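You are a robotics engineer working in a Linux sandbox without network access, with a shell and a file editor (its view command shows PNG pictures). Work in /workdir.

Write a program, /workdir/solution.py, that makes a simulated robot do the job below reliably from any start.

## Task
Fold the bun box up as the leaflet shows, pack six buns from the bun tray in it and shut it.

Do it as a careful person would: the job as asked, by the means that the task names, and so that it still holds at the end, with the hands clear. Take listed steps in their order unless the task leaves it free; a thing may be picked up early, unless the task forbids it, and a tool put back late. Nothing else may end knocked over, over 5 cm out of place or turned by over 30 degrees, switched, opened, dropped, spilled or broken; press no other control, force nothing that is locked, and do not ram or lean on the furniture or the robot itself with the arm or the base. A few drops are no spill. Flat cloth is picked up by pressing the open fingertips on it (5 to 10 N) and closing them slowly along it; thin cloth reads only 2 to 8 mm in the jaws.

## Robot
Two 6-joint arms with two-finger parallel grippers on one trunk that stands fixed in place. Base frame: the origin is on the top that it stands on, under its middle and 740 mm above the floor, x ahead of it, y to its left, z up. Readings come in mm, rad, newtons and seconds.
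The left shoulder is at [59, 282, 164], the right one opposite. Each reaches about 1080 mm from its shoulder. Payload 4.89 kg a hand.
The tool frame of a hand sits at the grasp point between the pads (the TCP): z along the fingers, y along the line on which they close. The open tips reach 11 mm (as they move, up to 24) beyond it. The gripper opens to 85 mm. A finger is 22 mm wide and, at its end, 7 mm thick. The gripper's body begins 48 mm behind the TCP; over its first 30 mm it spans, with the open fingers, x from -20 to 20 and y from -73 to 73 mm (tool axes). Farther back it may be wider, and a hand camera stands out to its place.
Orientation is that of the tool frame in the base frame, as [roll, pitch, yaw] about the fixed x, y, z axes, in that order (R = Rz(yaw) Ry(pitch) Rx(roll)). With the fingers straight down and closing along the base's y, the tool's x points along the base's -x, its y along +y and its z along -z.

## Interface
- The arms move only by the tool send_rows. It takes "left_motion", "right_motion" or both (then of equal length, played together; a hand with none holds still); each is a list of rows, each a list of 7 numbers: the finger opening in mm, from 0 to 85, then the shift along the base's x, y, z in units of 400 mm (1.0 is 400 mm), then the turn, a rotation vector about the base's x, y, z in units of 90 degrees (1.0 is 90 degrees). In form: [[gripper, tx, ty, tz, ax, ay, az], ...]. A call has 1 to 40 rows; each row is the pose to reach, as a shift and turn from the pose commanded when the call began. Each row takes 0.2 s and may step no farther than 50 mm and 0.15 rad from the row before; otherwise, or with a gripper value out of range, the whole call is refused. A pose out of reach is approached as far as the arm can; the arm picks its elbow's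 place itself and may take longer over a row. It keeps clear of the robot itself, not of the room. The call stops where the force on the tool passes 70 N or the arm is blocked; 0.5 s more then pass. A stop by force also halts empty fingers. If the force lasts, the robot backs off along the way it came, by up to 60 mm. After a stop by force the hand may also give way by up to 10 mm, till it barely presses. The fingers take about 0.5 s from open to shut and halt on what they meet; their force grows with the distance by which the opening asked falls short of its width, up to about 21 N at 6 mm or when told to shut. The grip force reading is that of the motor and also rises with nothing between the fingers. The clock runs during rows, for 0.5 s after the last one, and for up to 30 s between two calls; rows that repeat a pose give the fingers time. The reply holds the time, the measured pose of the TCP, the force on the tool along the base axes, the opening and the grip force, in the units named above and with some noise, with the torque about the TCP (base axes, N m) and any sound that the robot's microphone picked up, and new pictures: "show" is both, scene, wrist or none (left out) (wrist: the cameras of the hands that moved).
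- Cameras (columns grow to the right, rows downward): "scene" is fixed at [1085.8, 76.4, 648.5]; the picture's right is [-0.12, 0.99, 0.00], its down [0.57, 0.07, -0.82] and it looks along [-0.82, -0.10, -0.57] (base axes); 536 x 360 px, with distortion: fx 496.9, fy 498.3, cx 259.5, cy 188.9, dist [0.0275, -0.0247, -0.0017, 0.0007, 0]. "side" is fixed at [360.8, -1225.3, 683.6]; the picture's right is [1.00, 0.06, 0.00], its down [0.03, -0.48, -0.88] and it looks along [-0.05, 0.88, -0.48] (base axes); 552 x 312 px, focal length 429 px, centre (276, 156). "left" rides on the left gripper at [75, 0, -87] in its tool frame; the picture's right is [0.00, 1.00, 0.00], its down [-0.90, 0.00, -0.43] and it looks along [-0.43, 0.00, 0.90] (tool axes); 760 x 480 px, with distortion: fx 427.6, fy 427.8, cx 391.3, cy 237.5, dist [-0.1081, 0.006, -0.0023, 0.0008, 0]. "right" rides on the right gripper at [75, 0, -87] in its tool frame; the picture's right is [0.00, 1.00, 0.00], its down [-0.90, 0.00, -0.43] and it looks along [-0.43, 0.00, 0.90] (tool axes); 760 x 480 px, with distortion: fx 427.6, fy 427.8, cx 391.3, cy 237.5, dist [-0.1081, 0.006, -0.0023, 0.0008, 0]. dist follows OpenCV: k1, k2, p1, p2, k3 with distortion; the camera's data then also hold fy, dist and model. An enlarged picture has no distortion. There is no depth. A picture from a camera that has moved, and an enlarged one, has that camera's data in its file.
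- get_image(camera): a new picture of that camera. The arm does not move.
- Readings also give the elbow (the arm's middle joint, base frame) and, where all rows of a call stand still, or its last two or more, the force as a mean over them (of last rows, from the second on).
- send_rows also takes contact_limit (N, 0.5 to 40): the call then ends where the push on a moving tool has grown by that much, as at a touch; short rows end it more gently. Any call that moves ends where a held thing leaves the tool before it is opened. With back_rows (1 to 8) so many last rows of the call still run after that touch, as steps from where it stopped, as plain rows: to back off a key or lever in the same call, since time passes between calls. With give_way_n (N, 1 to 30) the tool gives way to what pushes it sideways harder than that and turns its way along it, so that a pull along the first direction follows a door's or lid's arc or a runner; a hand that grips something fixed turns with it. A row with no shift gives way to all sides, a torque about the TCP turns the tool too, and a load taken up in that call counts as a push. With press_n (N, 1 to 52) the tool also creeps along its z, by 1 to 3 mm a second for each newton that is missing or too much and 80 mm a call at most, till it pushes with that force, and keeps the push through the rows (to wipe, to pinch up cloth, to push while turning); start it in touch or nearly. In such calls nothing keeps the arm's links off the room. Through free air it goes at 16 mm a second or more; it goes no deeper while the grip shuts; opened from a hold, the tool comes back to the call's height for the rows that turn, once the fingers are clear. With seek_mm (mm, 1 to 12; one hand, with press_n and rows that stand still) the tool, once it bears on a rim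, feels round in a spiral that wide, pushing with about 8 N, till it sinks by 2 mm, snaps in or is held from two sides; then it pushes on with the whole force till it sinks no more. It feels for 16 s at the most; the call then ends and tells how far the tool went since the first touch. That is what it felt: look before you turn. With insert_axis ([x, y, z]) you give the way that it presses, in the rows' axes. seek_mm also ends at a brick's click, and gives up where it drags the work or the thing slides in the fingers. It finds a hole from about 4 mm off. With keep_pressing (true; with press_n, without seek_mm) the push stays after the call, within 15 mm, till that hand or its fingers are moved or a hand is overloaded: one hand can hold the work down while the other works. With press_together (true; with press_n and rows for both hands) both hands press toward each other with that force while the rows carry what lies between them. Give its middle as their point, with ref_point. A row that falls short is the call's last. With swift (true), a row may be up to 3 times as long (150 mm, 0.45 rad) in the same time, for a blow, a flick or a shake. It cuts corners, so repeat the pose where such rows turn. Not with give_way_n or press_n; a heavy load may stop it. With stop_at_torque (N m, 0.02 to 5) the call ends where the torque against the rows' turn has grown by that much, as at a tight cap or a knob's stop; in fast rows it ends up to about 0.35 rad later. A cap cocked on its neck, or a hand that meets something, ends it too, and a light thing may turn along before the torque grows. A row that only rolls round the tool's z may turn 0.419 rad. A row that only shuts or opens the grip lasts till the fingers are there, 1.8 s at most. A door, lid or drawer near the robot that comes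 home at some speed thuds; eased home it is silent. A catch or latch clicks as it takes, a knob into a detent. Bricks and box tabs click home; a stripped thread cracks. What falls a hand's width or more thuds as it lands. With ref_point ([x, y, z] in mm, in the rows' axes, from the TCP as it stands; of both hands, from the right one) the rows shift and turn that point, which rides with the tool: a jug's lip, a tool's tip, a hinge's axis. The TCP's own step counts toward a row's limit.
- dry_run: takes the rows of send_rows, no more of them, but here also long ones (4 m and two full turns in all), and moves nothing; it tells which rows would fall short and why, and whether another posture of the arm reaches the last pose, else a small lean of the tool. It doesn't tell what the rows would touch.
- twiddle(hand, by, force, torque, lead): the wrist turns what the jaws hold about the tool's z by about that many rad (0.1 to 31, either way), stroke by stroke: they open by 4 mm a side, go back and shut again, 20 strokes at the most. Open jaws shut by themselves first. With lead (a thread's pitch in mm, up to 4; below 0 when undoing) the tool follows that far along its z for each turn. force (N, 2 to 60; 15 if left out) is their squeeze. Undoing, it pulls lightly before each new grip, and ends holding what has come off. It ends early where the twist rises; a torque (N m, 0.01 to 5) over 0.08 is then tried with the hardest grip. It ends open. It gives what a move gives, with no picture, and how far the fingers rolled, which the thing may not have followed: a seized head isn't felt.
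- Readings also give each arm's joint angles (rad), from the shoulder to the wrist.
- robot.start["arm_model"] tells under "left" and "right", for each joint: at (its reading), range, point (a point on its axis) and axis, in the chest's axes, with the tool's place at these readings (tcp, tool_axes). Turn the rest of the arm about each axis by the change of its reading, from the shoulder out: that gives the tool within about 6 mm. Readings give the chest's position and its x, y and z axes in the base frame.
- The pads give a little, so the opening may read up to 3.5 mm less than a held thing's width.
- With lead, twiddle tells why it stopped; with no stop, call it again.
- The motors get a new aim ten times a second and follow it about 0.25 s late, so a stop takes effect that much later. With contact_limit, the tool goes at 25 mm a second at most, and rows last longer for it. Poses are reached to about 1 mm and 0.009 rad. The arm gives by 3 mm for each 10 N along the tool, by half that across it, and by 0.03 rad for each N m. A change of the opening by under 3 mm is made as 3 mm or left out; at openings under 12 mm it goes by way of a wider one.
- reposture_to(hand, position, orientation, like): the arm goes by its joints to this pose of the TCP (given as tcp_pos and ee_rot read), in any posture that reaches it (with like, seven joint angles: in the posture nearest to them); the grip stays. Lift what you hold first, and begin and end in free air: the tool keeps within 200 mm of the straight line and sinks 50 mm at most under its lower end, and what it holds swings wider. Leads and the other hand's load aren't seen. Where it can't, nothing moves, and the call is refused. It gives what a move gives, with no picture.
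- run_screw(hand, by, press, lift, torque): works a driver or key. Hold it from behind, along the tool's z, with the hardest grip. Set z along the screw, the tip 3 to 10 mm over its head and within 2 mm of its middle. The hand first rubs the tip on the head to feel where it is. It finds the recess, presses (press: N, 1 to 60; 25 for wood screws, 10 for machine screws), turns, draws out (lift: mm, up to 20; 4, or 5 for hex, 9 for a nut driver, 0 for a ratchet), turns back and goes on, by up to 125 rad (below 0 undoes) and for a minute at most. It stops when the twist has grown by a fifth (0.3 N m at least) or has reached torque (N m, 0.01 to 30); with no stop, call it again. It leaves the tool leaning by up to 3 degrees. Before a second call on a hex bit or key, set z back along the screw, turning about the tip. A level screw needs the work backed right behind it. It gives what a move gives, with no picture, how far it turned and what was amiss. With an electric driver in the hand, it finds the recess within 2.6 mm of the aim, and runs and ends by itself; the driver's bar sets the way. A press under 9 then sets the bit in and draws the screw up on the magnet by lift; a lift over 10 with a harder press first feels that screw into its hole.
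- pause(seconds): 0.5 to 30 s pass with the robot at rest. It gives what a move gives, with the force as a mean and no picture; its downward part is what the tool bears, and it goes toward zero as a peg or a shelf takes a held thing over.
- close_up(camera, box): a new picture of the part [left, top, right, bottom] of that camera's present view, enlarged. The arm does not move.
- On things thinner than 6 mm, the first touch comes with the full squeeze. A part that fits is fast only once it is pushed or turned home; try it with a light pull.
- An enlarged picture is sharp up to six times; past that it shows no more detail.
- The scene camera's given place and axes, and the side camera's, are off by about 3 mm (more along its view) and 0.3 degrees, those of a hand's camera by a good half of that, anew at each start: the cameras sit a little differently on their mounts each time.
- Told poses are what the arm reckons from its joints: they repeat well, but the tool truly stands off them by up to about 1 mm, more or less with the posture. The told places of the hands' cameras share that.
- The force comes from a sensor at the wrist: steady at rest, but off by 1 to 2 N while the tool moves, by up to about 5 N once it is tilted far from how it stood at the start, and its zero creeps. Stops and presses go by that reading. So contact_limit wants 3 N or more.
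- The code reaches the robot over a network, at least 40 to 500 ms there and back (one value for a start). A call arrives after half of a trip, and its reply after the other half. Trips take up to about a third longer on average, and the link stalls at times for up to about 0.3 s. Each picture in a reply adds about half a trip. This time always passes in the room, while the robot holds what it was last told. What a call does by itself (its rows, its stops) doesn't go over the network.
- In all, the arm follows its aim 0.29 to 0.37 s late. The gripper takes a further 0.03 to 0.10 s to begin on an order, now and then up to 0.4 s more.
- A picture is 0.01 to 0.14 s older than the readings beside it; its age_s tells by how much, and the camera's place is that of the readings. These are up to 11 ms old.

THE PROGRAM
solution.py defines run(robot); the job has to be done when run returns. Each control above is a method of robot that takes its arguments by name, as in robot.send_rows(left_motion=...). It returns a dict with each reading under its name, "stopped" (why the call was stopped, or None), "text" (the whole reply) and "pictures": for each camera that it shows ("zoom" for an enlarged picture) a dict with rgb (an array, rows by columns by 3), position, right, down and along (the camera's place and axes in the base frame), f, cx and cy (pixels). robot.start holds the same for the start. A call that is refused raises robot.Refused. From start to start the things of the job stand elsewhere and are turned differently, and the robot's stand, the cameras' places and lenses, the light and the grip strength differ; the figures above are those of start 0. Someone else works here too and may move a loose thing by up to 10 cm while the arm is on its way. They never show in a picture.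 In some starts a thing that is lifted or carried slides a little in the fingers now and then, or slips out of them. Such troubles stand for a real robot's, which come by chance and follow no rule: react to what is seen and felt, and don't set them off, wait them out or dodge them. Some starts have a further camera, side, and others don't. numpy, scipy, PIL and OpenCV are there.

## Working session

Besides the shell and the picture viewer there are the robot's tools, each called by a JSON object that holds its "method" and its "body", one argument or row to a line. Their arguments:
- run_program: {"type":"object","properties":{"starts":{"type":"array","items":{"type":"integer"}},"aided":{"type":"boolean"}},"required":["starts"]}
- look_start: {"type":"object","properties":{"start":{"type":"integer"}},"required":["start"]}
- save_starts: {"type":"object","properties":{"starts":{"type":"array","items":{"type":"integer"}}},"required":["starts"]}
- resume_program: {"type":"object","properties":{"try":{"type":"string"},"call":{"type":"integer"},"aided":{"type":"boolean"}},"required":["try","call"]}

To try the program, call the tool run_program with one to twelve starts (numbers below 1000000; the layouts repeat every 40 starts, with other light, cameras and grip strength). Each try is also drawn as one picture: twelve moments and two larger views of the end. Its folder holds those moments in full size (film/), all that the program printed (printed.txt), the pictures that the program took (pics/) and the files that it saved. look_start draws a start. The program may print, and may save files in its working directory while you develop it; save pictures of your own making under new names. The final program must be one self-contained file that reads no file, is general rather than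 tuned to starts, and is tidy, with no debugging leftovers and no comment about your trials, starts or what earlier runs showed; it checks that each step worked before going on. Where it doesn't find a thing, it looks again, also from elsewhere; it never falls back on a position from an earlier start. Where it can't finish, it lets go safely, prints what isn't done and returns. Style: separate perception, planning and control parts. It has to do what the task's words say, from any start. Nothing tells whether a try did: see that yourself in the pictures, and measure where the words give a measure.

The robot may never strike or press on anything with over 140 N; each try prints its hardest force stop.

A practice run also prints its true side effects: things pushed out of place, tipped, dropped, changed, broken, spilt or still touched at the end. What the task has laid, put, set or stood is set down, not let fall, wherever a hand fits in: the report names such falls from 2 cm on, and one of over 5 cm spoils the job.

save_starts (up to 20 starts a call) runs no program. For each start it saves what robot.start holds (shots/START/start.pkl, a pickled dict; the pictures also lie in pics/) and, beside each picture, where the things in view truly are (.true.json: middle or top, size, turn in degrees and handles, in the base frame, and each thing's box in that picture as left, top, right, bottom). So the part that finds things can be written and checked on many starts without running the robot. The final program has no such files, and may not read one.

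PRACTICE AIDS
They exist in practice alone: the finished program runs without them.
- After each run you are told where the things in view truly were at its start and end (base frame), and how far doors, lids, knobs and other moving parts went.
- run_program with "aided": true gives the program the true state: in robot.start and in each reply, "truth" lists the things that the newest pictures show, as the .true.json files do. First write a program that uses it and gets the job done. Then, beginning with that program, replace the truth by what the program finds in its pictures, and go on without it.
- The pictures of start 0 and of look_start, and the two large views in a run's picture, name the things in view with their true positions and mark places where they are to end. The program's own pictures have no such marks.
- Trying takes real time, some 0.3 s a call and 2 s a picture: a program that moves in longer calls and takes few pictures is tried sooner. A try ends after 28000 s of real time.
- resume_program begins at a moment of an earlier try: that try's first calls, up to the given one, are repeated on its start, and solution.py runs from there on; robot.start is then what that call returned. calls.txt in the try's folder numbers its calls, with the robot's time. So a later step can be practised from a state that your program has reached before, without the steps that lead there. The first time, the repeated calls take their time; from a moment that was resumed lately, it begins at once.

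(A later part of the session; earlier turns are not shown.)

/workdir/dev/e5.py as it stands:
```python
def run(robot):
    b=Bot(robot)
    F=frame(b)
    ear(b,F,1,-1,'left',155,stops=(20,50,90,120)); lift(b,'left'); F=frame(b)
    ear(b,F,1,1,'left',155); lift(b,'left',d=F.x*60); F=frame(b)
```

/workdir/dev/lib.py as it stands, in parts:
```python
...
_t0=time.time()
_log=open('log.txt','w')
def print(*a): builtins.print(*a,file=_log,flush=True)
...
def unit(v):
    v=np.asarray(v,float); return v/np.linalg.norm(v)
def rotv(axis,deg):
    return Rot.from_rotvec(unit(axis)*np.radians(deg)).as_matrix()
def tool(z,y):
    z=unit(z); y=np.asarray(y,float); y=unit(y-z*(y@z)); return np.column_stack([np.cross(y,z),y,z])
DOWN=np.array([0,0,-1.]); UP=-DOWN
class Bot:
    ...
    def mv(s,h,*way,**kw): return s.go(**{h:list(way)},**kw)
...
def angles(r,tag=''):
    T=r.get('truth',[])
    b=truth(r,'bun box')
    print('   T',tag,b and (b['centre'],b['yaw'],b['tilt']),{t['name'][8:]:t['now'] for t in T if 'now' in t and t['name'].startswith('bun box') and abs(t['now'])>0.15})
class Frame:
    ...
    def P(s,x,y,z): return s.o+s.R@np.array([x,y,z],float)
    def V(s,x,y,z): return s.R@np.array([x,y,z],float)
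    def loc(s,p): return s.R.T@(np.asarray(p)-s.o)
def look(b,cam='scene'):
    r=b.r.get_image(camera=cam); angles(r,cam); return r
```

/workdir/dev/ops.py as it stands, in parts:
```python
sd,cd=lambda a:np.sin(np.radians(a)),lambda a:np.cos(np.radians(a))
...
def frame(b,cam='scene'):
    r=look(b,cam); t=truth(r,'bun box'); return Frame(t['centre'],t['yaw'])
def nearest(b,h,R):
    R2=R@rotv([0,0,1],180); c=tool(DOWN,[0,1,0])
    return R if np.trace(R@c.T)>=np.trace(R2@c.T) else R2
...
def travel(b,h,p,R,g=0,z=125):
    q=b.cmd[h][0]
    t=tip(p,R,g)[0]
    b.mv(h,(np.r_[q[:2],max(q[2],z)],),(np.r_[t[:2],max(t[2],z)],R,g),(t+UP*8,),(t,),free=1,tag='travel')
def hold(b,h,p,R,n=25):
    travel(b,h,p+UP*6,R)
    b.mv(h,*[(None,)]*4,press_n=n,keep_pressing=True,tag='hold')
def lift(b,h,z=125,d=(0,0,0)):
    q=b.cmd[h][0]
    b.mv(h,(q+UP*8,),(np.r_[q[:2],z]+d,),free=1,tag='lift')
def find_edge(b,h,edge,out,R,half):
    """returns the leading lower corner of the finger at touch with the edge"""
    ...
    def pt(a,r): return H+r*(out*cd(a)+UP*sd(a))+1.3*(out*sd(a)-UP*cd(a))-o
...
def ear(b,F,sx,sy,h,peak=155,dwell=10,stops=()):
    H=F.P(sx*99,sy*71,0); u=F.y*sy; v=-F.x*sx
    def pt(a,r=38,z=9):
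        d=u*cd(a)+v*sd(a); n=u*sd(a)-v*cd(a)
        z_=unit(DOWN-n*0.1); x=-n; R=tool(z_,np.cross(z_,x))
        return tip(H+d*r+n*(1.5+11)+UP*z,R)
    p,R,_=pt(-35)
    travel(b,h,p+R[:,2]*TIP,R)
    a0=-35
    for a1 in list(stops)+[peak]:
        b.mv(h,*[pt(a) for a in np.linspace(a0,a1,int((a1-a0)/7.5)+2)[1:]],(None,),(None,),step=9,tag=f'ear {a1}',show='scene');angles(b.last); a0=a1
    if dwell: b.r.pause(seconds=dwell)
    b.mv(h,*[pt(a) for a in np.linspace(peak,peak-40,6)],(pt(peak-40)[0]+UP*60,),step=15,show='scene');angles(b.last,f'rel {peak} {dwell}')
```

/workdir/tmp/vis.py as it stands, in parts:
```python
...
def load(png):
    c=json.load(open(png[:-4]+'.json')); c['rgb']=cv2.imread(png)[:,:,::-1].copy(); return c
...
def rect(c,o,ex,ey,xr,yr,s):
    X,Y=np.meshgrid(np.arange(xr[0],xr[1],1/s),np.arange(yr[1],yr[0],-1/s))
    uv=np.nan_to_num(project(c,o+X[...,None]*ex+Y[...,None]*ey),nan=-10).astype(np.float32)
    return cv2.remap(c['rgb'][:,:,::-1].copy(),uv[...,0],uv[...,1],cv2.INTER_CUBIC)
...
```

```bash
cd /workdir && python - <<'E'
import pickle,numpy as np,json
for i in (0,6,25):
    s=pickle.load(open(f'shots/{i}/start.pkl','rb'))
    if i==0: print(s.keys())
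    m=s['arm_model']
    for h in m:
        print(i,h,json.dumps(m[h]) if i==0 else [(j['at'],j['range']) for j in m[h]['joints']] if 'joints' in m[h] else m[h])
    print({k:v for k,v in s.items() if 'chest' in k or 'joint' in k})
E
cat tmp/geo.py tmp/vis.py
```

```text
dict_keys(['stopped', 'text', 'clock', 'left_tcp_pos', 'left_ee_rot', 'left_force', 'left_ft_torque', 'left_finger_gap', 'left_finger_force', 'left_joint angles', 'left_elbow', 'right_tcp_pos', 'right_ee_rot', 'right_force', 'right_ft_torque', 'right_finger_gap', 'right_finger_force', 'right_joint angles', 'right_elbow', 'chest position', 'chest axes', 'pictures', 'arm_model'])
0 left {"at": [0.0082, -0.07278, 0.0, 1.83225, 1.76069, 1.57115, 0.00925], "range": [[-2.96706, 2.96706], [-1.65806, 1.95477], [0.0, 0.0], [0.03491, 2.86234], [-1.15192, 4.76475], [-2.96706, 2.96706], [-3.05433, 3.05433]], "point": [[60.0, 420.0, 0.0], [58.9, 282.0, 0.0], [58.9, 282.0, 0.0], [29.0, 413.3, 423.9], [414.1, 410.1, 350.4], [413.0, 283.1, 350.4], [513.1, 282.4, 250.5]], "axis": [[0.0, 0.0, -1.0], [0.0081, 1.0, 0.0], [0.0, 0.0, 0.0], [0.0081, 1.0, 0.0], [-0.0081, -1.0, 0.0], [1.0, -0.0081, 0.0011], [-0.0011, -0.0004, 1.0]], "slides": [false, false, false, false, false, false, false], "tcp": [513.3, 282.4, 108.4], "tool_axes": [[-1.0, -0.0011, -0.0011], [-0.0011, 1.0, 0.0004], [0.0011, 0.0004, -1.0]]}
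0 right {"at": [0.09879, 0.04346, 0.0, 1.60937, 1.65318, 1.5694, 0.09931], "range": [[-2.96706, 2.96706], [-1.65806, 1.95477], [0.0, 0.0], [0.03491, 2.86234], [-1.15192, 4.76475], [-2.96706, 2.96706], [-3.05433, 3.05433]], "point": [[60.0, -420.0, 0.0], [46.4, -282.7, 0.0], [46.4, -282.7, 0.0], [77.6, -411.2, 424.6], [466.4, -372.7, 392.5], [453.9, -246.3, 392.5], [553.4, -236.3, 292.6]], "axis": [[0.0, 0.0, 1.0], [-0.0987, 0.9951, 0.0], [0.0, 0.0, 0.0], [-0.0987, 0.9951, 0.0], [0.0987, -0.9951, 0.0], [-0.9951, -0.0987, -0.0004], [0.0002, 0.0014, -1.0]], "slides": [false, false, false, false, false, false, false], "tcp": [553.5, -236.1, 150.5], "tool_axes": [[-1.0, 0.0005, -0.0002], [0.0005, 1.0, 0.0014], [0.0002, 0.0014, -1.0]]}
{'left_joint angles': [0.009, -0.073, 0.0, 1.833, 1.761, 1.571, 0.009], 'right_joint angles': [0.099, 0.044, 0.0, 1.609, 1.653, 1.569, 0.099], 'chest position': [-0.1, 0.2, 164.2], 'chest axes': [[1.0, -0.0002, 0.0], [0.0002, 1.0, 0.0], [0.0, 0.0, 1.0]]}
6 left {'at': [-0.41521, -0.23248, 0.0, 2.05006, 1.81741, 1.57045, -0.41574], 'range': [[-2.96706, 2.96706], [-1.65806, 1.95477], [0.0, 0.0], [0.03491, 2.86234], [-1.15192, 4.76475], [-2.96706, 2.96706], [-3.05433, 3.05433]], 'point': [[60.0, 420.0, 0.0], [115.7, 293.7, 0.0], [115.7, 293.7, 0.0], [-26.7, 374.1, 413.6], [321.1, 527.5, 317.8], [372.3, 411.2, 317.8], [463.8, 451.5, 217.8]], 'axis': [[0.0, 0.0, -1.0], [-0.4034, 0.915, 0.0], [0.0, 0.0, 0.0], [-0.4034, 0.915, 0.0], [0.4034, -0.915, 0.0], [0.915, 0.4034, -0.0003], [0.0001, 0.0005, 1.0]], 'slides': [False, False, False, False, False, False, False], 'tcp': [463.8, 451.5, 75.7], 'tool_axes': [[-1.0, 0.0006, 0.0001], [0.0006, 1.0, -0.0005], [-0.0001, -0.0005, -1.0]]}
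6 right {'at': [0.58818, 0.2447, 0.0, 1.52158, 1.76802, 1.57167, 0.58783], 'range': [[-2.96706, 2.96706], [-1.65806, 1.95477], [0.0, 0.0], [0.03491, 2.86234], [-1.15192, 4.76475], [-2.96706, 2.96706], [-3.05433, 3.05433]], 'point': [[60.0, -420.0, 0.0], [-16.6, -305.2, 0.0], [-16.6, -305.2, 0.0], [141.8, -357.1, 412.4], [461.7, -143.7, 336.2], [391.2, -38.0, 336.2], [474.6, 17.5, 236.4]], 'axis': [[0.0, 0.0, 1.0], [-0.5548, 0.832, 0.0], [0.0, 0.0, 0.0], [-0.5548, 0.832, 0.0], [0.5548, -0.832, 0.0], [-0.832, -0.5548, -0.0017], [0.0019, 0.0002, -1.0]], 'slides': [False, False, False, False, False, False, False], 'tcp': [474.9, 17.5, 94.3], 'tool_axes': [[-1.0, -0.0003, -0.0019], [-0.0003, 1.0, 0.0002], [0.0019, 0.0002, -1.0]]}
{'left_joint angles': [-0.415, -0.232, 0.0, 2.051, 1.817, 1.571, -0.415], 'right_joint angles': [0.588, 0.244, 0.0, 1.522, 1.768, 1.571, 0.588], 'chest position': [0.1, -0.0, 163.9], 'chest axes': [[1.0, 0.0, 0.0], [0.0, 1.0, 0.0], [0.0, 0.0, 1.0]]}
25 left {'at': [0.49812, 0.38397, 0.0, 1.38666, 1.77011, 1.5708, 0.49812], 'range': [[-2.96706, 2.96706], [-1.65806, 1.95477], [0.0, 0.0], [0.03491, 2.86234], [-1.15192, 4.76475], [-2.96706, 2.96706], [-3.05433, 3.05433]], 'point': [[60.0, 420.0, 0.0], [-5.9, 298.8, 0.0], [-5.9, 298.8, 0.0], [196.5, 337.8, 394.1], [534.0, 154.3, 316.3], [473.3, 42.7, 316.3], [561.2, -5.1, 216.3]], 'axis': [[0.0, 0.0, -1.0], [0.4777, 0.8785, 0.0], [0.0, 0.0, 0.0], [0.4777, 0.8785, 0.0], [-0.4777, -0.8785, 0.0], [0.8785, -0.4777, -0.0005], [0.0004, -0.0002, 1.0]], 'slides': [False, False, False, False, False, False, False], 'tcp': [561.1, -5.0, 74.2], 'tool_axes': [[-1.0, 0.0, 0.0004], [0.0, 1.0, 0.0002], [-0.0004, 0.0002, -1.0]]}
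25 right {'at': [-0.46949, -0.37786, 0.0, 2.11726, 1.73905, 1.57097, -0.46984], 'range': [[-2.96706, 2.96706], [-1.65806, 1.95477], [0.0, 0.0], [0.03491, 2.86234], [-1.15192, 4.76475], [-2.96706, 2.96706], [-3.05433, 3.05433]], 'point': [[60.0, -420.0, 0.0], [122.4, -296.9, 0.0], [122.4, -296.9, 0.0], [-76.7, -342.8, 395.1], [268.0, -517.7, 329.3], [325.4, -404.4, 329.3], [414.5, -449.6, 229.2]], 'axis': [[0.0, 0.0, 1.0], [0.4524, 0.8918, 0.0], [0.0, 0.0, 0.0], [0.4524, 0.8918, 0.0], [-0.4524, -0.8918, 0.0], [-0.8918, 0.4524, 0.0005], [-0.0005, 0.0, -1.0]], 'slides': [False, False, False, False, False, False, False], 'tcp': [414.5, -449.6, 87.2], 'tool_axes': [[-1.0, -0.0003, 0.0005], [-0.0003, 1.0, 0.0], [-0.0005, 0.0, -1.0]]}
{'left_joint angles': [0.497, 0.384, 0.0, 1.388, 1.77, 1.571, 0.497], 'right_joint angles': [-0.469, -0.379, 0.0, 2.117, 1.738, 1.571, -0.469], 'chest position': [-0.2, -0.1, 163.9], 'chest axes': [[1.0, 0.0004, 0.0], [-0.0004, 1.0, 0.0], [0.0, 0.0, 1.0]]}
import json,glob,numpy as np,collections,sys
sys.path.insert(0,'tmp')
D=collections.defaultdict(list)
for i in range(40):
    T={}
    for f in glob.glob(f'shots/{i}/pics/*.true.json'):
        for t in json.load(open(f))['things']: T[t['name']]=t
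    b=T['bun box'];a=np.radians(b['yaw']);R=np.array([[np.cos(a),np.sin(a),0],[-np.sin(a),np.cos(a),0],[0,0,1]])
    for n,t in T.items():
        if 'pivot' in t and n.startswith('bun box'):
            D[n].append(np.r_[R@(np.array(t['pivot'])-b['centre']),R@(np.array(t['centre'])-b['centre']),R@t['axis'],R@(np.array(t.get('handles',[t['centre']])[0])-b['centre']),t['now'],t['shut_open'][0]])
np.set_printoptions(precision=1,suppress=True,linewidth=200)
for n,v in sorted(D.items()): print(n,len(v),np.mean(v,0))
import json, cv2, numpy as np
def load(png):
    c=json.load(open(png[:-4]+'.json')); c['rgb']=cv2.imread(png)[:,:,::-1].copy(); return c
def project(c,P):
    P=np.asarray(P,float)-c['position']
    x,y,z=P@np.array(c['right']),P@np.array(c['down']),P@np.array(c['along'])
    z=np.where(z>1,z,np.nan)
    x=x/z;y=y/z
    if c.get('dist'):
        k1,k2,p1,p2,k3=c['dist'];r=x*x+y*y
        r=np.where(r<1.8,r,np.nan)
        f=1+k1*r+k2*r*r+k3*r**3
        x,y=x*f+2*p1*x*y+p2*(r+2*x*x),y*f+p1*(r+2*y*y)+2*p2*x*y
    return np.stack([c['f']*x+c['cx'],c.get('fy',c['f'])*y+c['cy']],-1)
def rect(c,o,ex,ey,xr,yr,s):
    X,Y=np.meshgrid(np.arange(xr[0],xr[1],1/s),np.arange(yr[1],yr[0],-1/s))
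    uv=np.nan_to_num(project(c,o+X[...,None]*ex+Y[...,None]*ey),nan=-10).astype(np.float32)
    return cv2.remap(c['rgb'][:,:,::-1].copy(),uv[...,0],uv[...,1],cv2.INTER_CUBIC)
def grid(im,xr,yr,s,d=20):
    for x in range(xr[0],xr[1],10):
        if x%d==0:
            u=int(round((x-xr[0])*s)); cv2.line(im,(u,0),(u,8),(255,0,0)); cv2.putText(im,str(x),(u-12,20),0,.35,(255,0,0))
    for y in range(yr[0],yr[1],10):
        if y%d==0:
            v=int(round((yr[1]-y)*s)); cv2.line(im,(0,v),(8,v),(255,0,0)); cv2.putText(im,str(y),(10,v+4),0,.35,(255,0,0))
    return im
```

```bash
cd /workdir && cat > tmp/lay.py <<'E'
import json,glob,numpy as np,cv2,pickle
def layout(i):
    T={};B=[]
    for f in sorted(glob.glob(f'shots/{i}/pics/*.true.json')):
        for t in json.load(open(f))['things']:
            if t['name']=='bun':
                if not any(np.linalg.norm(np.array(t['centre'])-b)<5 for b in B): B.append(np.array(t['centre']))
            else: T[t['name']]=t
    return T,B
HALF=[(0,-182),(96,-182),(101,-125),(101,-129),(149,-129),(150,0),(149,129),(99,129),(95,131),(139,179),(139,240),(95,257),(90,263),(80,306),(0,306)]
OUT=np.array(HALF+[(-x,y) for x,y in HALF[::-1]],float)
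if __name__=='__main__':
    import sys;sys.path.insert(0,'tmp');import vis
    tiles=[]
    for i in range(40):
        T,B=layout(i);b=T['bun box']
        s=0.25;xr=(-300,900);yr=(-750,650)
        ims=[]
        for cam in('scene','side','left','right'):
            try:c=vis.load(f'shots/{i}/pics/000_{cam}.png')
            except Exception as e: continue
            ims.append(vis.rect(c,np.zeros(3),np.array([1.,0,0]),np.array([0,1.,0]),xr,yr,s))
        im=ims[0]
        for k in ims[1:]:
            m=im.sum(2)==0; im[m]=k[m]
        px=lambda p:np.int32(np.c_[(p[:,0]-xr[0])*s,(yr[1]-p[:,1])*s])
        a=np.radians(b['yaw']);R=np.array([[np.cos(a),-np.sin(a)],[np.sin(a),np.cos(a)]])
        cv2.polylines(im,[px(OUT@R.T+b['centre'][:2])],True,(0,0,255))
        for q in B: cv2.circle(im,tuple(map(int,px(q[None])[0])),6,(0,255,255))
        for q,r in(((60,420),75),((60,-420),75),((0,0),45)): cv2.circle(im,tuple(map(int,px(np.array([q]))[0])),int(r*s),(255,0,0))
        cv2.putText(im,str(i),(4,16),0,.6,(0,255,0),2)
        tiles.append(im)
        print(i,b['centre'][:2],b['yaw'],np.round(np.mean(B,0)[:2]) if B else None,len(B),[k for k in T if not k.startswith('bun box')])
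    for k in range(2):
        cv2.imwrite(f'tmp/lay{k}.png',np.vstack([np.hstack(tiles[k*20+r*5:k*20+r*5+5]) for r in range(4)]))
E
python tmp/lay.py
```

```text
0 [188.0, -233.0] 13.0 [431. 116.] 6 ['bun tray']
1 [35.0, -210.0] 32.0 [229.  99.] 6 ['spelt name plate']
2 [398.0, -159.0] 87.0 [322. 248.] 6 []
3 [81.0, -184.0] 24.0 [397. 115.] 6 ['bun tray']
4 [113.0, -94.0] 51.0 [399.  86.] 6 ['spelt name plate', 'wheat name plate', 'rye starter jar', 'bun tray', 'wheat starter jar', 'parts board', 'barley name plate']
5 [143.0, -253.0] 41.0 [334.  94.] 6 ['bun tray']
6 [335.0, -95.0] 91.0 [248. 211.] 6 []
7 [225.0, -55.0] 27.0 [472. 174.] 6 ['bun tray']
8 [376.0, -179.0] 110.0 [266. 167.] 6 []
9 [84.0, -156.0] 51.0 [398.  97.] 6 ['bun tray']
10 [143.0, -176.0] 38.0 [323.  81.] 6 ['bun tray', 'spelt name plate']
11 [60.0, -200.0] 25.0 [361.  34.] 6 ['bun tray']
12 [109.0, -226.0] 38.0 [332. 134.] 6 ['spelt name plate', 'wheat name plate', 'bun tray', 'rye starter jar']
13 [89.0, -204.0] 61.0 [403.  72.] 6 ['bun tray']
14 [153.0, -260.0] 53.0 [349.  73.] 6 ['bun tray']
15 [67.0, -194.0] 72.0 [308.  86.] 6 ['spelt name plate', 'wheat name plate', 'bun tray']
16 [18.0, -211.0] 33.0 [280.  84.] 6 ['bun tray']
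17 [204.0, -125.0] 73.0 [145. 198.] 5 []
18 [207.0, -122.0] 128.0 [351. 251.] 6 ['bun tray']
19 [110.0, -208.0] 22.0 [369. 125.] 6 ['bun tray']
20 [110.0, -238.0] 41.0 [279.  60.] 6 ['bun tray']
21 [267.0, -155.0] 34.0 [484. 147.] 6 ['bun tray']
22 [311.0, 159.0] 121.0 [362. 540.] 6 ['rye starter jar', 'wheat name plate', 'spelt name plate', 'wheat starter jar', 'parts board']
23 [248.0, -155.0] 15.0 [454. 155.] 6 ['bun tray']
24 [85.0, -190.0] 17.0 [339. 134.] 6 ['spelt name plate', 'wheat name plate', 'rye starter jar', 'rye name plate', 'barley name plate', 'parts board', 'spelt starter jar', 'wheat starter jar']
25 [183.0, -227.0] -63.0 [ 382. -495.] 6 ['bun tray']
26 [160.0, -134.0] 54.0 [394.  66.] 6 ['spelt name plate', 'wheat name plate', 'rye starter jar', 'rye name plate']
27 [159.0, -59.0] 34.0 [432. 213.] 6 ['bun tray', 'wheat name plate']
28 [91.0, -153.0] 22.0 [354. 125.] 6 ['spelt name plate', 'wheat name plate', 'bun tray', 'rye starter jar']
29 [272.0, -176.0] 124.0 [259. 243.] 6 ['bun tray']
30 [181.0, -159.0] 53.0 [434. 177.] 6 ['bun tray', 'rye starter jar']
31 [178.0, -215.0] 44.0 [335. 109.] 6 ['bun tray', 'spelt name plate', 'wheat name plate', 'rye starter jar']
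32 [133.0, -208.0] 82.0 [311. 119.] 6 ['spelt name plate', 'wheat name plate']
33 [131.0, -138.0] 26.0 [364.  90.] 6 ['spelt name plate', 'wheat name plate', 'rye starter jar', 'rye name plate', 'barley name plate', 'parts board']
34 [126.0, -254.0] 45.0 [343.  39.] 6 ['bun tray']
35 [206.0, -168.0] 119.0 [266. 208.] 6 ['bun tray']
36 [262.0, -109.0] 92.0 [174. 225.] 6 []
37 [13.0, 164.0] -93.0 [ 188. -183.] 6 ['wheat starter jar', 'rye starter jar', 'wheat name plate', 'bun tray', 'parts board']
38 [157.0, -137.0] 68.0 [417. 140.] 6 ['wheat name plate', 'rye starter jar', 'wheat starter jar', 'parts board', 'bun tray']
39 [207.0, -158.0] 45.0 [382. 138.] 6 ['bun tray']
```

View /workdir/tmp/lay0.png

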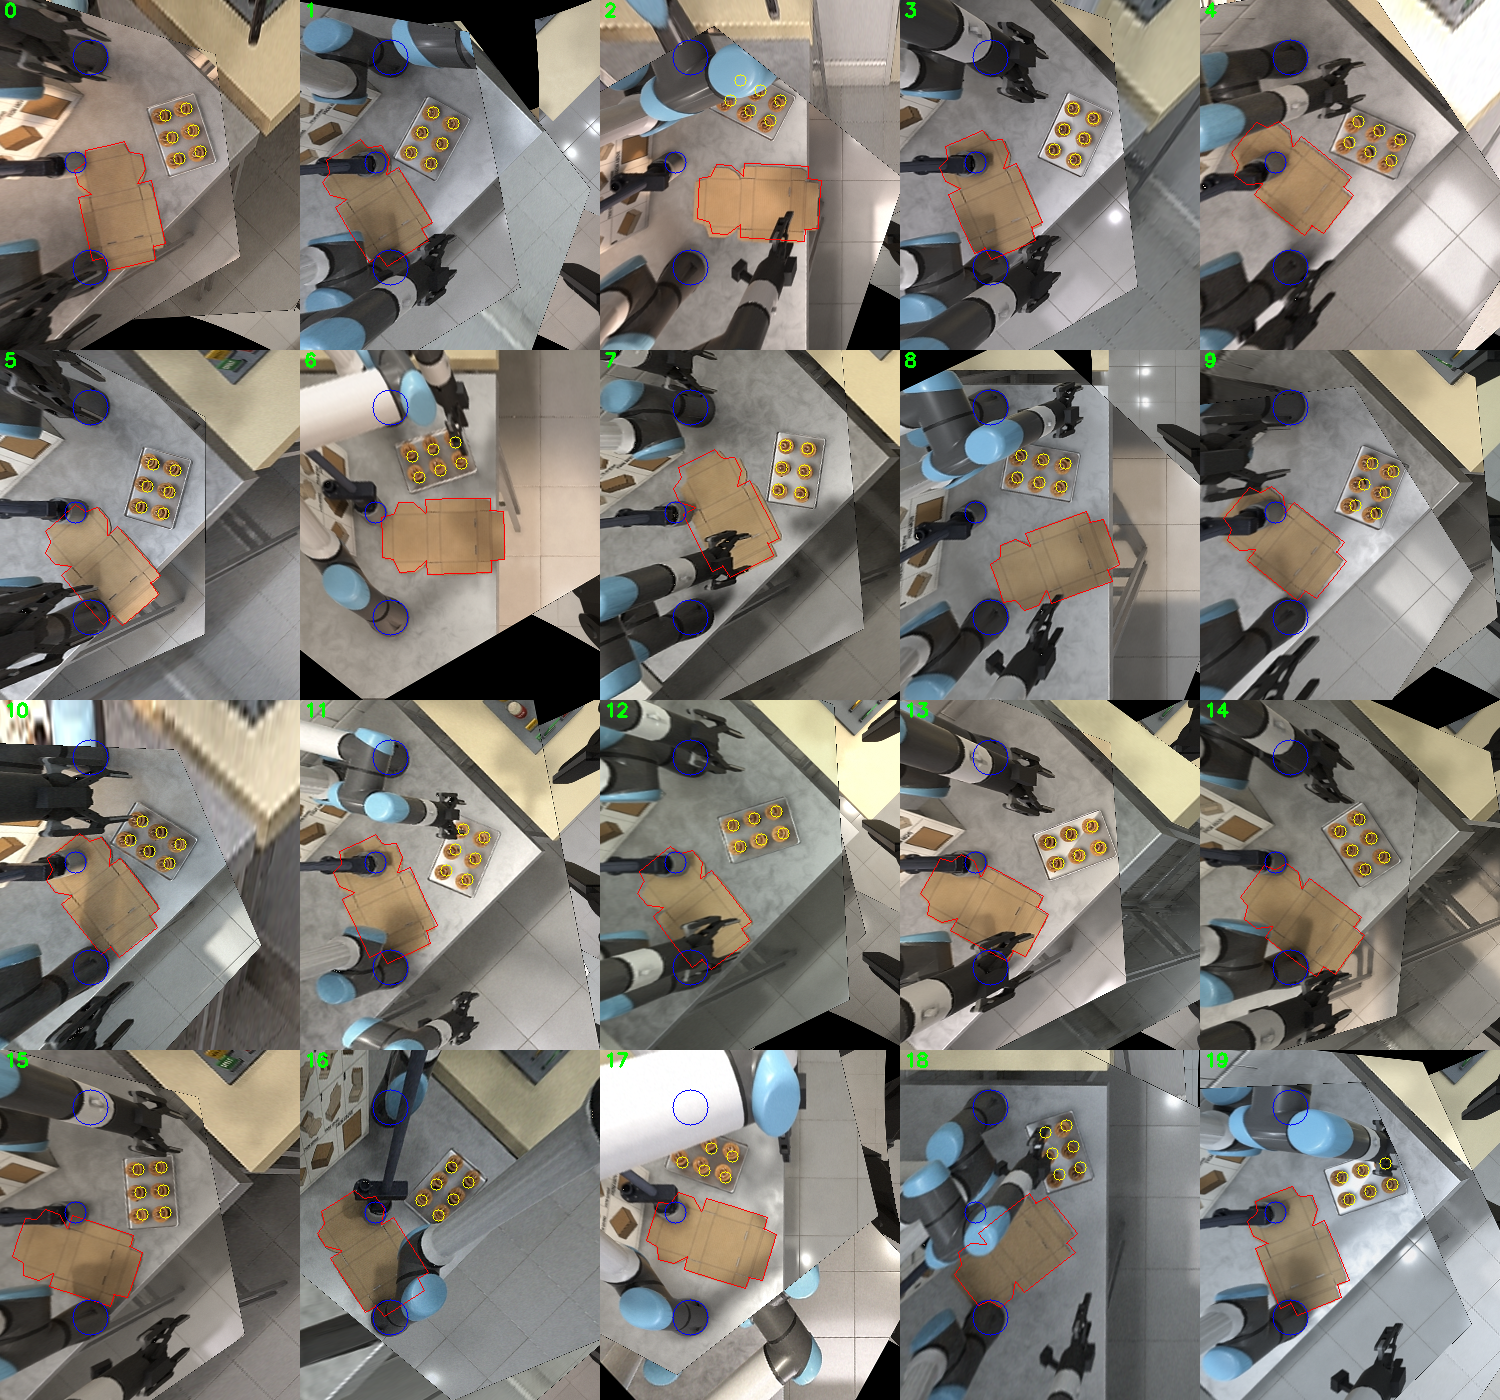

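View /workdir/tmp/lay1.png

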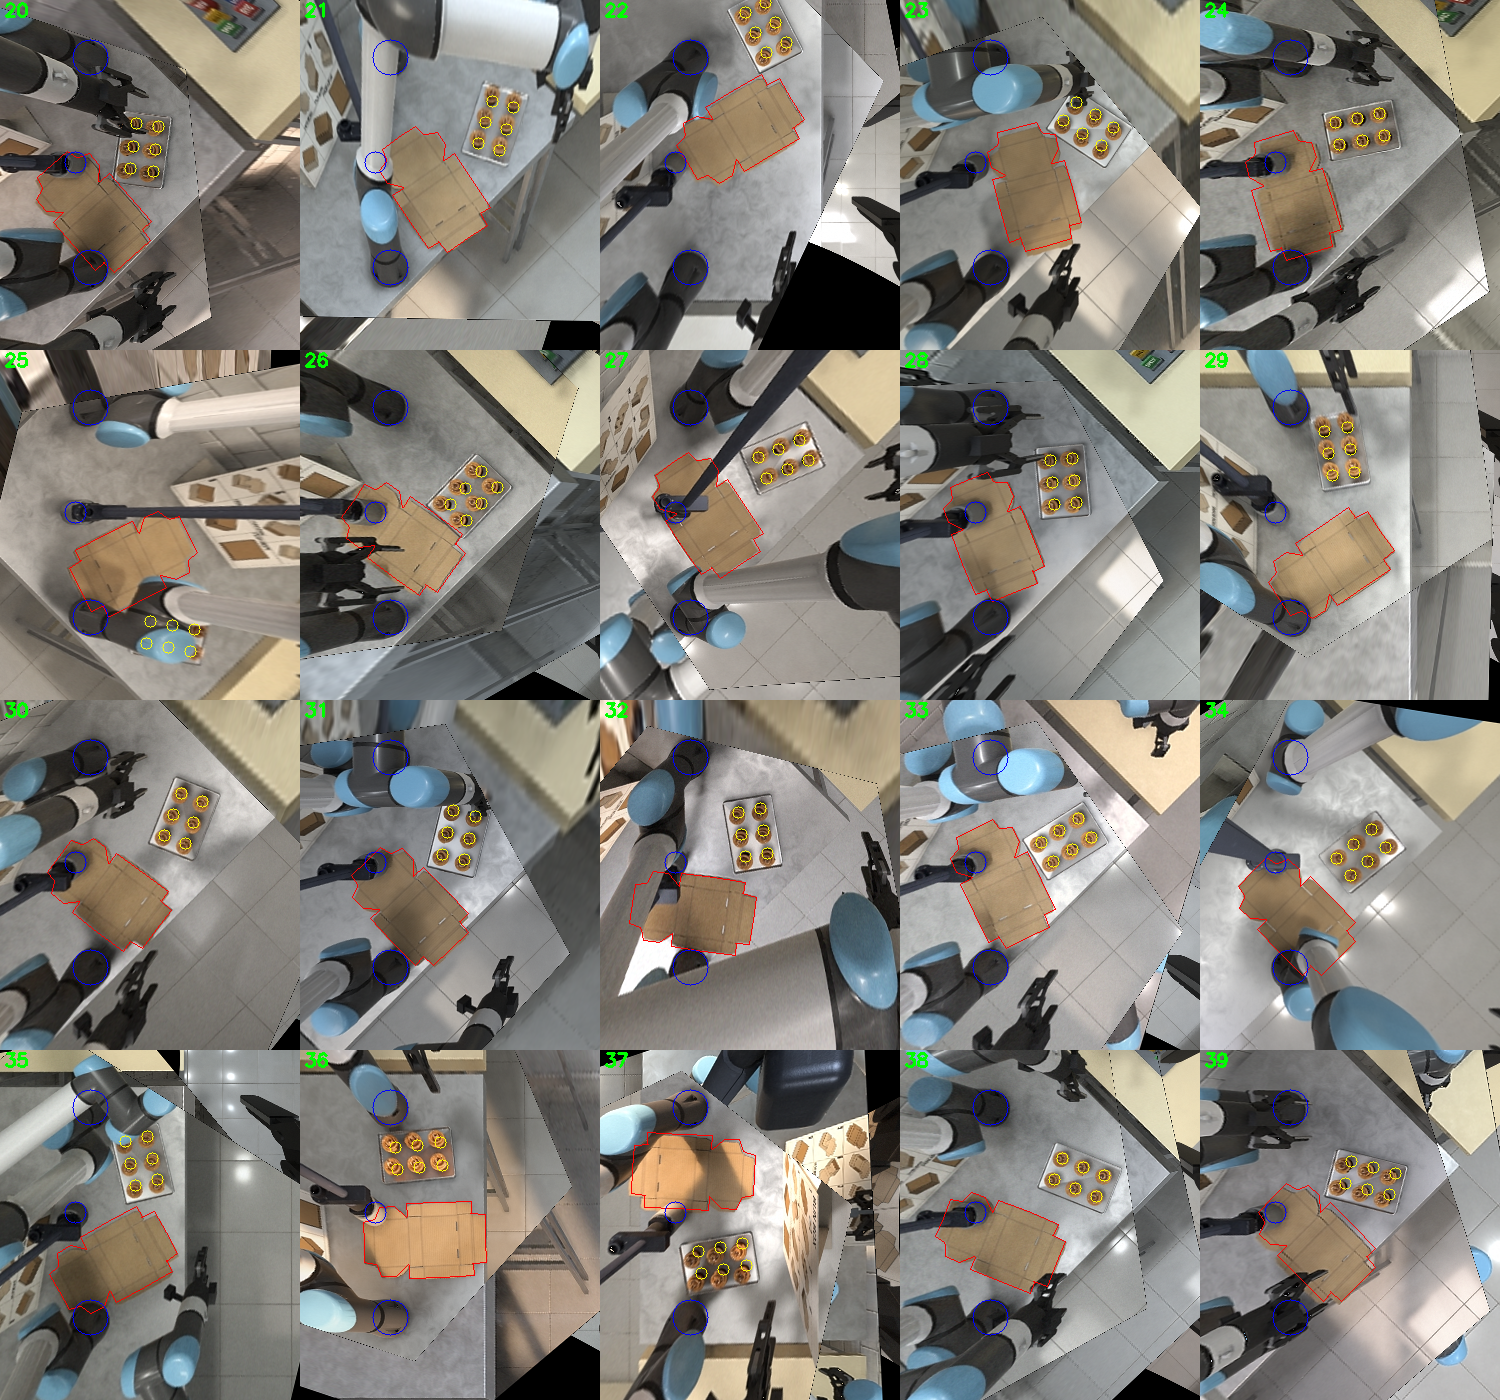

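```bash
cd /workdir
cat > dev/kin.py <<'E'
BASE={'left':np.array([60.,420,164]),'right':np.array([60.,-420,164])}
def ik(h,p,R):
    m=np.array([1,1 if h=='left' else -1,1.])
    z=R[:,2]*m; x=R[:,0]*m
    W=(p-BASE[h])*m-242*z
    rho=max(np.hypot(W[0],W[1]),134); psi=np.arctan2(W[1],W[0])+np.arcsin(133.3/rho)
    e=np.array([np.cos(psi),np.sin(psi),0]); n=np.array([-e[1],e[0],0])
    a5=unit(np.cross(z,n)); w=W-100*a5
    a,b=w@e,w[2]; d=np.hypot(a,b)
    el=np.arccos(np.clip((d*d-425**2-392.2**2)/(2*425*392.2),-1,1))
    j2=np.arctan2(a,b)-np.arctan2(392.2*np.sin(el),425+392.2*np.cos(el))
    j6=np.arctan2(np.cross(a5,-x)@-z,a5@-x)
    return np.array([-psi,j2,el,j2+el+np.arctan2(a5[2],a5@e),np.arccos(np.clip(-z@n,-1,1)),j6])
def j6(h,p,R): return np.degrees(ik(h,p,R)[5])
FLIP=np.diag([-1.,-1,1])
def ok6(h,way,lim=168):
    q=np.array([j6(h,w[0],w[1]) for w in way]); return np.abs(q).max()<lim and (len(q)<2 or np.abs(np.diff(q)).max()<150)
def swing(h,p0,R0,p1,R1,g):
    """waypoints from one pose to another that keep joint 6 off its end"""
    d=j6(h,p1,R1)-j6(h,p0,R0)
    if abs(d)<100: return [(p1,R1,g)]
    out=[];rv=Rot.from_matrix(R1@R0.T)
    zr=Rot.align_vectors([R1[:,2]],[R0[:,2]])[0].as_rotvec()
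    for t in(.25,.5,.75):
        p=p0+(p1-p0)*t; R=Rot.from_rotvec(zr*t).as_matrix()@R0
        e=j6(h,p0,R0)+d*t-j6(h,p,R)
        out.append((p,R@rotv([0,0,1],e*(-1 if h=='left' else 1)),g))
    return out+[(p1,R1,g)]
E
python - <<'E'
exec(open('dev/lib.py').read().replace("open('log.txt','w')","__import__('sys').stdout")); exec(open('dev/kin.py').read())
import pickle
for i in(0,6,25):
    s=pickle.load(open(f'shots/{i}/start.pkl','rb'))
    for h in BASE:
        p=np.array(s[h+'_tcp_pos']);R=Rot.from_euler('xyz',s[h+'_ee_rot']).as_matrix()
        print(np.round(ik(h,p,R),3),s[h+'_joint angles'], j6(h,p,R@rotv([0,0,1],10))-j6(h,p,R))
E
python - <<'E'
s=open('/workdir/dev/ops.py').read()
s=s.replace("""    b.mv(h,(np.r_[q[:2],max(q[2],z)],),(np.r_[t[:2],max(t[2],z)],R,g),(t+UP*8,),(t,),free=1,tag='travel')""",
"""    q1=np.r_[q[:2],max(q[2],z)]
    b.mv(h,(q1,),*swing(h,q1,b.cmd[h][1],np.r_[t[:2],max(t[2],z)],R,g),(t+UP*8,),(t,),free=1,tag='travel')""")
s=s.replace("""x=-n; R=tool(z_,np.cross(z_,x))
""","""am=min(a,90); x=(u*sd(am)-v*cd(am))*sgn; R=tool(z_,np.cross(z_,x))
""").replace("n*(1.5+11)+UP*z","n*(1.5+11*abs(n@R[:,0])+7*abs(n@R[:,1]))+UP*z")
s=s.replace("""    p,R,_=pt(-35)
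""","""    for sgn in(-1,1):
        if ok6(h,[pt(a) for a in range(-35,160,20)]): break
    p,R,_=pt(-35)
""")
open('/workdir/dev/ops.py','w').write(s)
E
./mk dev/lib.py dev/kin.py dev/ops.py dev/e5.py
```

```text
[ 0.01  -0.073  1.833  1.762  1.571  0.009] [0.009, -0.073, 0.0, 1.833, 1.761, 1.571, 0.009] -9.999999999999998
[0.1   0.044 1.609 1.653 1.569 0.1  ] [0.099, 0.044, 0.0, 1.609, 1.653, 1.569, 0.099] 10.0
[-0.413 -0.233  2.05   1.817  1.571 -0.414] [-0.415, -0.232, 0.0, 2.051, 1.817, 1.571, -0.415] -9.999999999999993
[0.59  0.245 1.521 1.768 1.572 0.59 ] [0.588, 0.244, 0.0, 1.522, 1.768, 1.571, 0.588] 9.999999999999993
[0.499 0.384 1.387 1.771 1.571 0.5  ] [0.497, 0.384, 0.0, 1.388, 1.77, 1.571, 0.497] -10.0
[-0.467 -0.377  2.118  1.74   1.57  -0.468] [-0.469, -0.379, 0.0, 2.117, 1.738, 1.571, -0.469] 10.0
```

{"method": "resume_program", "body": {
  "try": "016_start6",
  "call": 22,
  "aided": true
}}

```text
start 6: the program ran to its end; ended at 149 s after 18 calls; force stops 0; side effects: bun box is still touched; picture: runs/018_start6/film.png
truly, at the start (base frame, mm): bun box middle [335.0, -95.0, 2.0], turned 91.0 degrees; bun middle [320.0, 281.0, 18.0], turned -164.0 degrees; bun box inside top [334.0, -95.0, 3.0], turned 91.0 degrees; bun middle [261.0, 168.0, 18.0], turned 129.0 degrees; bun middle [148.0, 226.0, 18.0], turned -72.0 degrees; bun middle [234.0, 254.0, 18.0], turned 62.0 degrees; bun middle [347.0, 195.0, 18.0], turned -97.0 degrees; bun middle [176.0, 140.0, 18.0], turned -5.0 degrees; bun box right front ear middle [433.0, 32.0, 2.0], turned to -0.0 degrees (shut 90.0, open 0.0); bun box wall top middle [464.0, -92.0, 2.0], turned to -0.0 degrees (shut 90.0, open 0.0); bun box inner wall middle [492.0,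 -92.0, 2.0], turned to -0.0 degrees (shut 90.0, open 0.0); bun box front wall middle [435.0, -93.0, 2.0], turned to -0.0 degrees (shut 90.0, open 0.0); bun box right side middle [333.0, 29.0, 2.0], turned to 0.0 degrees (shut 90.0, open 0.0); bun box left front ear middle [438.0, -217.0, 2.0], turned to -0.0 degrees (shut 90.0, open 0.0); bun box right back ear middle [233.0, 27.0, 2.0], turned to 0.0 degrees (shut 90.0, open 0.0); bun box back wall middle [236.0, -97.0, 2.0], turned to -0.0 degrees (shut 90.0, open 0.0)
truly, at the end (base frame, mm): bun box middle [337.0, -94.0, 2.0], turned 91.0 degrees; bun middle [320.0, 281.0, 18.0], turned -164.0 degrees; bun box inside top [335.0, -94.0, 3.0], turned 91.0 degrees; bun middle [261.0, 168.0, 18.0], turned 129.0 degrees; bun middle [148.0, 226.0, 18.0], turned -72.0 degrees; bun middle [234.0, 254.0, 18.0], turned 62.0 degrees; bun middle [347.0, 195.0, 18.0], turned -97.0 degrees; bun middle [176.0, 140.0, 18.0], turned -5.0 degrees; bun box left side middle [340.0, -196.0, 27.0], turned to 84.9 degrees (shut 90.0, open 0.0); bun box right back ear middle [266.0, -21.0, 32.0], turned to 92.4 degrees (shut 90.0, open 0.0); bun box left back ear middle [241.0, -202.0, 27.0], turned to -7.7 degrees (shut 90.0, open 0.0); bun box left front ear middle [439.0, -197.0, 27.0], turned to -7.7 degrees (shut 90.0, open 0.0); bun box back wall middle [237.0, -97.0, 2.0], turned to 0.1 degrees (shut 90.0, open 0.0); bun box front wall middle [437.0, -92.0, 2.0], turned to 0.0 degrees (shut 90.0, open 0.0); bun box right side middle [334.0, 9.0, 27.0], turned to 79.9 degrees (shut 90.0, open 0.0); bun box wall top middle [466.0, -91.0, 2.0], turned to -0.0 degrees (shut 90.0, open 0.0)
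truly, parts that move: bun box right front ear turns from 90 (shut) to 0 (open) degrees: -0 at the start, -5.2 to 153.4 on the way, 91.3 at the end; bun box wall top turns from 90 (shut) to 0 (open) degrees: -0 at the start, -0 to -0 on the way, -0 at the end; bun box inner wall turns from 90 (shut) to 0 (open) degrees: -0 at the start, -0 to -0 on the way, -0 at the end; bun box front wall turns from 90 (shut) to 0 (open) degrees: -0 at the start, -0 to -0 on the way, 0 at the end; bun box right side turns from 90 (shut) to 0 (open) degrees: 0 at the start, 0 to 87 on the way, 79.9 at the end; bun box left front ear turns from 90 (shut) to 0 (open) degrees: -0 at the start, -7.7 to -0 on the way, -7.7 at the end; bun box right back ear turns from 90 (shut) to 0 (open) degrees: 0 at the start, -5.2 to 155.1 on the way, 92.4 at the end; bun box back wall turns from 90 (shut) to 0 (open) degrees: -0 at the start, -0 to 0.1 on the way, 0.1 at the end
```

```bash
cd /workdir && cat $(./last)/log.txt | cut -c1-250
```

```text
   T scene ([337.0, -95.0, 2.0], 91.0, 0) {'left side': 85.0, 'right side': 84.7, 'left back ear': -7.7, 'left front ear': -7.7, 'right back ear': -5.2}
[96|10] travel l p[428.2  40.   32.5] err [-0.1  0.4 -0.4] 0.2deg F[0.0, -0.1, 0.1] O[-2.3, -2.9, 23.5] gap 0.0/26.5  
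[99|14] ear 20 l p[446.6   7.   33.2] err [-0.4  0.1  0.3] 0.2deg F[0.0, 1.9, 0.4] O[-2.2, -3.2, 23.5] gap 0.0/26.4  
   T  ([337.0, -95.0, 2.0], 91.0, 0) {'right front ear': 20.9, 'left side': 85.0, 'left back ear': -7.7, 'left front ear': -7.7, 'right side': 87.0}
[101|17] ear 50 l p[442.4 -13.7  32.9] err [0. 0. 0.] 0.3deg F[0.5, 1.1, 0.3] O[-2.3, -3.0, 23.8] gap 0.0/26.6  
   T  ([337.0, -95.0, 2.0], 91.0, 0) {'right front ear': 49.5, 'left side': 84.9, 'right side': 86.8, 'left back ear': -7.7, 'left front ear': -7.7}
[104|21] ear 90 l p[422.1 -32.5  32.9] err [0.3 0.  0. ] 0.2deg F[0.1, 0.2, 0.5] O[-2.0, -2.9, 23.4] gap 0.0/26.4  
   T  ([337.0, -95.0, 2.0], 91.0, 0) {'right front ear': 87.9, 'left side': 84.9, 'right side': 85.8, 'left back ear': -7.7, 'left front ear': -7.7}
[106|24] ear 120 l p[403.  -36.5  33.3] err [ 0.4 -0.3  0.4] 0.2deg F[0.8, -0.1, 0.5] O[-2.1, -2.8, 23.4] gap 0.0/26.2  
   T  ([337.0, -95.0, 2.0], 91.0, 0) {'right front ear': 115.4, 'left side': 84.9, 'right side': 85.3, 'left back ear': -7.7, 'left front ear': -7.7}
[108|27] ear 155 l p[378.6 -24.3  33.2] err [-0.   0.4  0.3] 0.2deg F[0.4, -0.6, -0.2] O[-1.9, -2.9, 23.4] gap 0.0/26.6  
   T  ([337.0, -95.0, 2.0], 91.0, 0) {'right front ear': 153.4, 'left side': 84.9, 'right side': 81.4, 'left back ear': -7.7, 'left front ear': -7.7}
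[121|41]  l p[406.1 -36.2  92.8] err [-0.   0.1 -0.1] 0.4deg F[-0.5, 0.0, -0.4] O[-1.7, -2.4, 23.2] gap 0.0/26.6  
   T rel 155 10 ([337.0, -95.0, 2.0], 91.0, 0) {'left side': 84.9, 'right front ear': 91.5, 'right side': 79.8, 'left back ear': -7.7, 'left front ear': -7.7}
[123|43] lift l p[405.7 -35.9 125.3] err [-0.4  0.4  0.3] 0.3deg F[-0.3, 0.2, 0.0] O[-2.6, -3.2, 26.0] gap 0.0/26.7  
   T scene ([337.0, -95.0, 2.0], 91.0, 0) {'left side': 84.9, 'right front ear': 91.4, 'left back ear': -7.7, 'left front ear': -7.7, 'right side': 79.8}
[127|49] travel l p[240.8  36.3  32.7] err [-0.3  0.  -0.2] 0.3deg F[-0.7, 0.5, 0.7] O[-2.4, -2.5, 24.0] gap 0.0/26.4  
[134|58] ear 155 l p[293.6 -26.3  32.6] err [ 0.6 -0.1 -0.3] 0.3deg F[-0.9, -0.7, 0.1] O[-2.0, -2.7, 23.4] gap 0.0/26.0  
   T  ([337.0, -95.0, 2.0], 91.0, 0) {'right back ear': 155.1, 'left side': 84.9, 'right side': 81.4, 'left back ear': -7.7, 'right front ear': 91.4, 'left front ear': -7.7}
[147|73]  l p[266.2 -39.2  92.7] err [ 0.3 -0.4 -0.2] 0.2deg F[-0.3, 0.0, -0.7] O[-1.6, -2.1, 23.6] gap 0.0/26.3  
   T rel 155 10 ([337.0, -94.0, 2.0], 91.0, 0) {'left side': 84.9, 'right back ear': 92.5, 'right side': 79.9, 'left back ear': -7.7, 'left front ear': -7.7}
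[148|74] lift l p[265.3  21.  124.6] err [ 0.5 -0.2 -0.4] 0.2deg F[-0.1, 0.0, -0.1] O[-1.7, -1.1, 25.6] gap 0.0/26.5  
   T scene ([337.0, -94.0, 2.0], 91.0, 0) {'left side': 84.9, 'right back ear': 92.4, 'left back ear': -7.7, 'left front ear': -7.7, 'right side': 79.9}
```

```bash
cd /workdir
tail -3 runs/018_start6/calls.txt
python - <<'E'
s=open('/workdir/dev/ops.py').read()
s=s.replace("np.linspace(peak,peak-40,6)],(pt(peak-40)[0]+UP*60,)","np.linspace(peak,70,7)],(pt(70)[0]+UP*60,)")
s+='''
def reach(g): return 24+57.15*(np.sqrt(1-(g/114.3-.0924)**2)-.9957)
def front(b,F,h):
    out=-F.y
    for R in(tool(DOWN,F.y),tool(DOWN,-F.y)):
        if ok6(h,[(F.P(0,y,50),R) for y in(-200,-100,0)]) and R[:,0]@F.x*(1 if h=='left' else -1)>0: break
    c,o=find_edge(b,h,F.P(0,-182,0),out,R,7)
    y0=F.loc(c)[1]+182; print('y0',y0)
    def at(y,z,g=0,off=7):   # lower corner of the box-side finger
        return (F.P(0,y0+y-off-g/2,z+reach(g)),R,g)
    pre=2.5
    def A(a,r): return (-74-r*cd(a)-1.3*sd(a),1.3+r*sd(a)-1.3*cd(a))
    b.mv(h,at(*A(0,108-pre)),(None,),*[at(*A(a,108-pre-a/90*2)) for a in np.r_[2,4,np.linspace(7,45,10)]],(None,),step=9,tag='A45',show='scene');angles(b.last)
    b.mv(h,*[at(*A(a,108-pre-a/90*2)) for a in np.linspace(50,90,9)],(None,),step=12,tag='A90',show='scene');angles(b.last)
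    def B(a,r): return (-74+r*sd(a)-1.5*cd(a),52.5+r*cd(a)+1.5*sd(a))
    b.mv(h,*[at(*B(a,52-a/90*4)) for a in np.linspace(8,45,6)],(None,),step=12,tag='B45',show='scene');angles(b.last)
    b.mv(h,*[at(*B(a,52-a/90*4)) for a in np.linspace(52,80,5)],(None,),step=12,tag='B80',show='scene');angles(b.last)
    y,z=B(80,48.4)
    b.mv(h,*[at(y,z,g) for g in(12,22,32,42,46,46)],tag='open',show='scene');angles(b.last)
    for z,g in((50,46),(42,42),(34,36),(28,28),(24,20),(22,14),(20,0)):
        gg=max(g,10)
        b.mv(h,(F.P(0,y0-76+gg/2,z+reach(gg)),R,g),(None,),step=4,tag=f'down {z} {g}',show='scene');angles(b.last)
    b.mv(h,(None,None,35),(None,),show='scene');angles(b.last)
    lift(b,h); look(b)
'''
open('/workdir/dev/ops.py','w').write(s)
E
cat > dev/e6.py <<'E'
def run(robot):
    b=Bot(robot)
    F=frame(b)
    lift(b,'right',d=-F.x*130)
    hold(b,'left',F.P(55,0,0),nearest(b,'left',tool(F.V(-0.15,0,-1),F.x)))
    ear(b,F,-1,-1,'right',152); lift(b,'right')
    ear(b,F,-1,1,'right',152); lift(b,'right',d=-F.x*80); 
    lift(b,'left',d=F.V(60,-150,0))
    hold(b,'right',F.P(-30,40,0),nearest(b,'right',tool(F.V(0.15,-0.1,-1),F.y)))
    F=frame(b)
    front(b,F,'left')
E
./mk dev/lib.py dev/kin.py dev/ops.py dev/e6.py
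```

```text
38 147.0 s send_rows
39 148.3 s send_rows
40 148.6 s get_image
```

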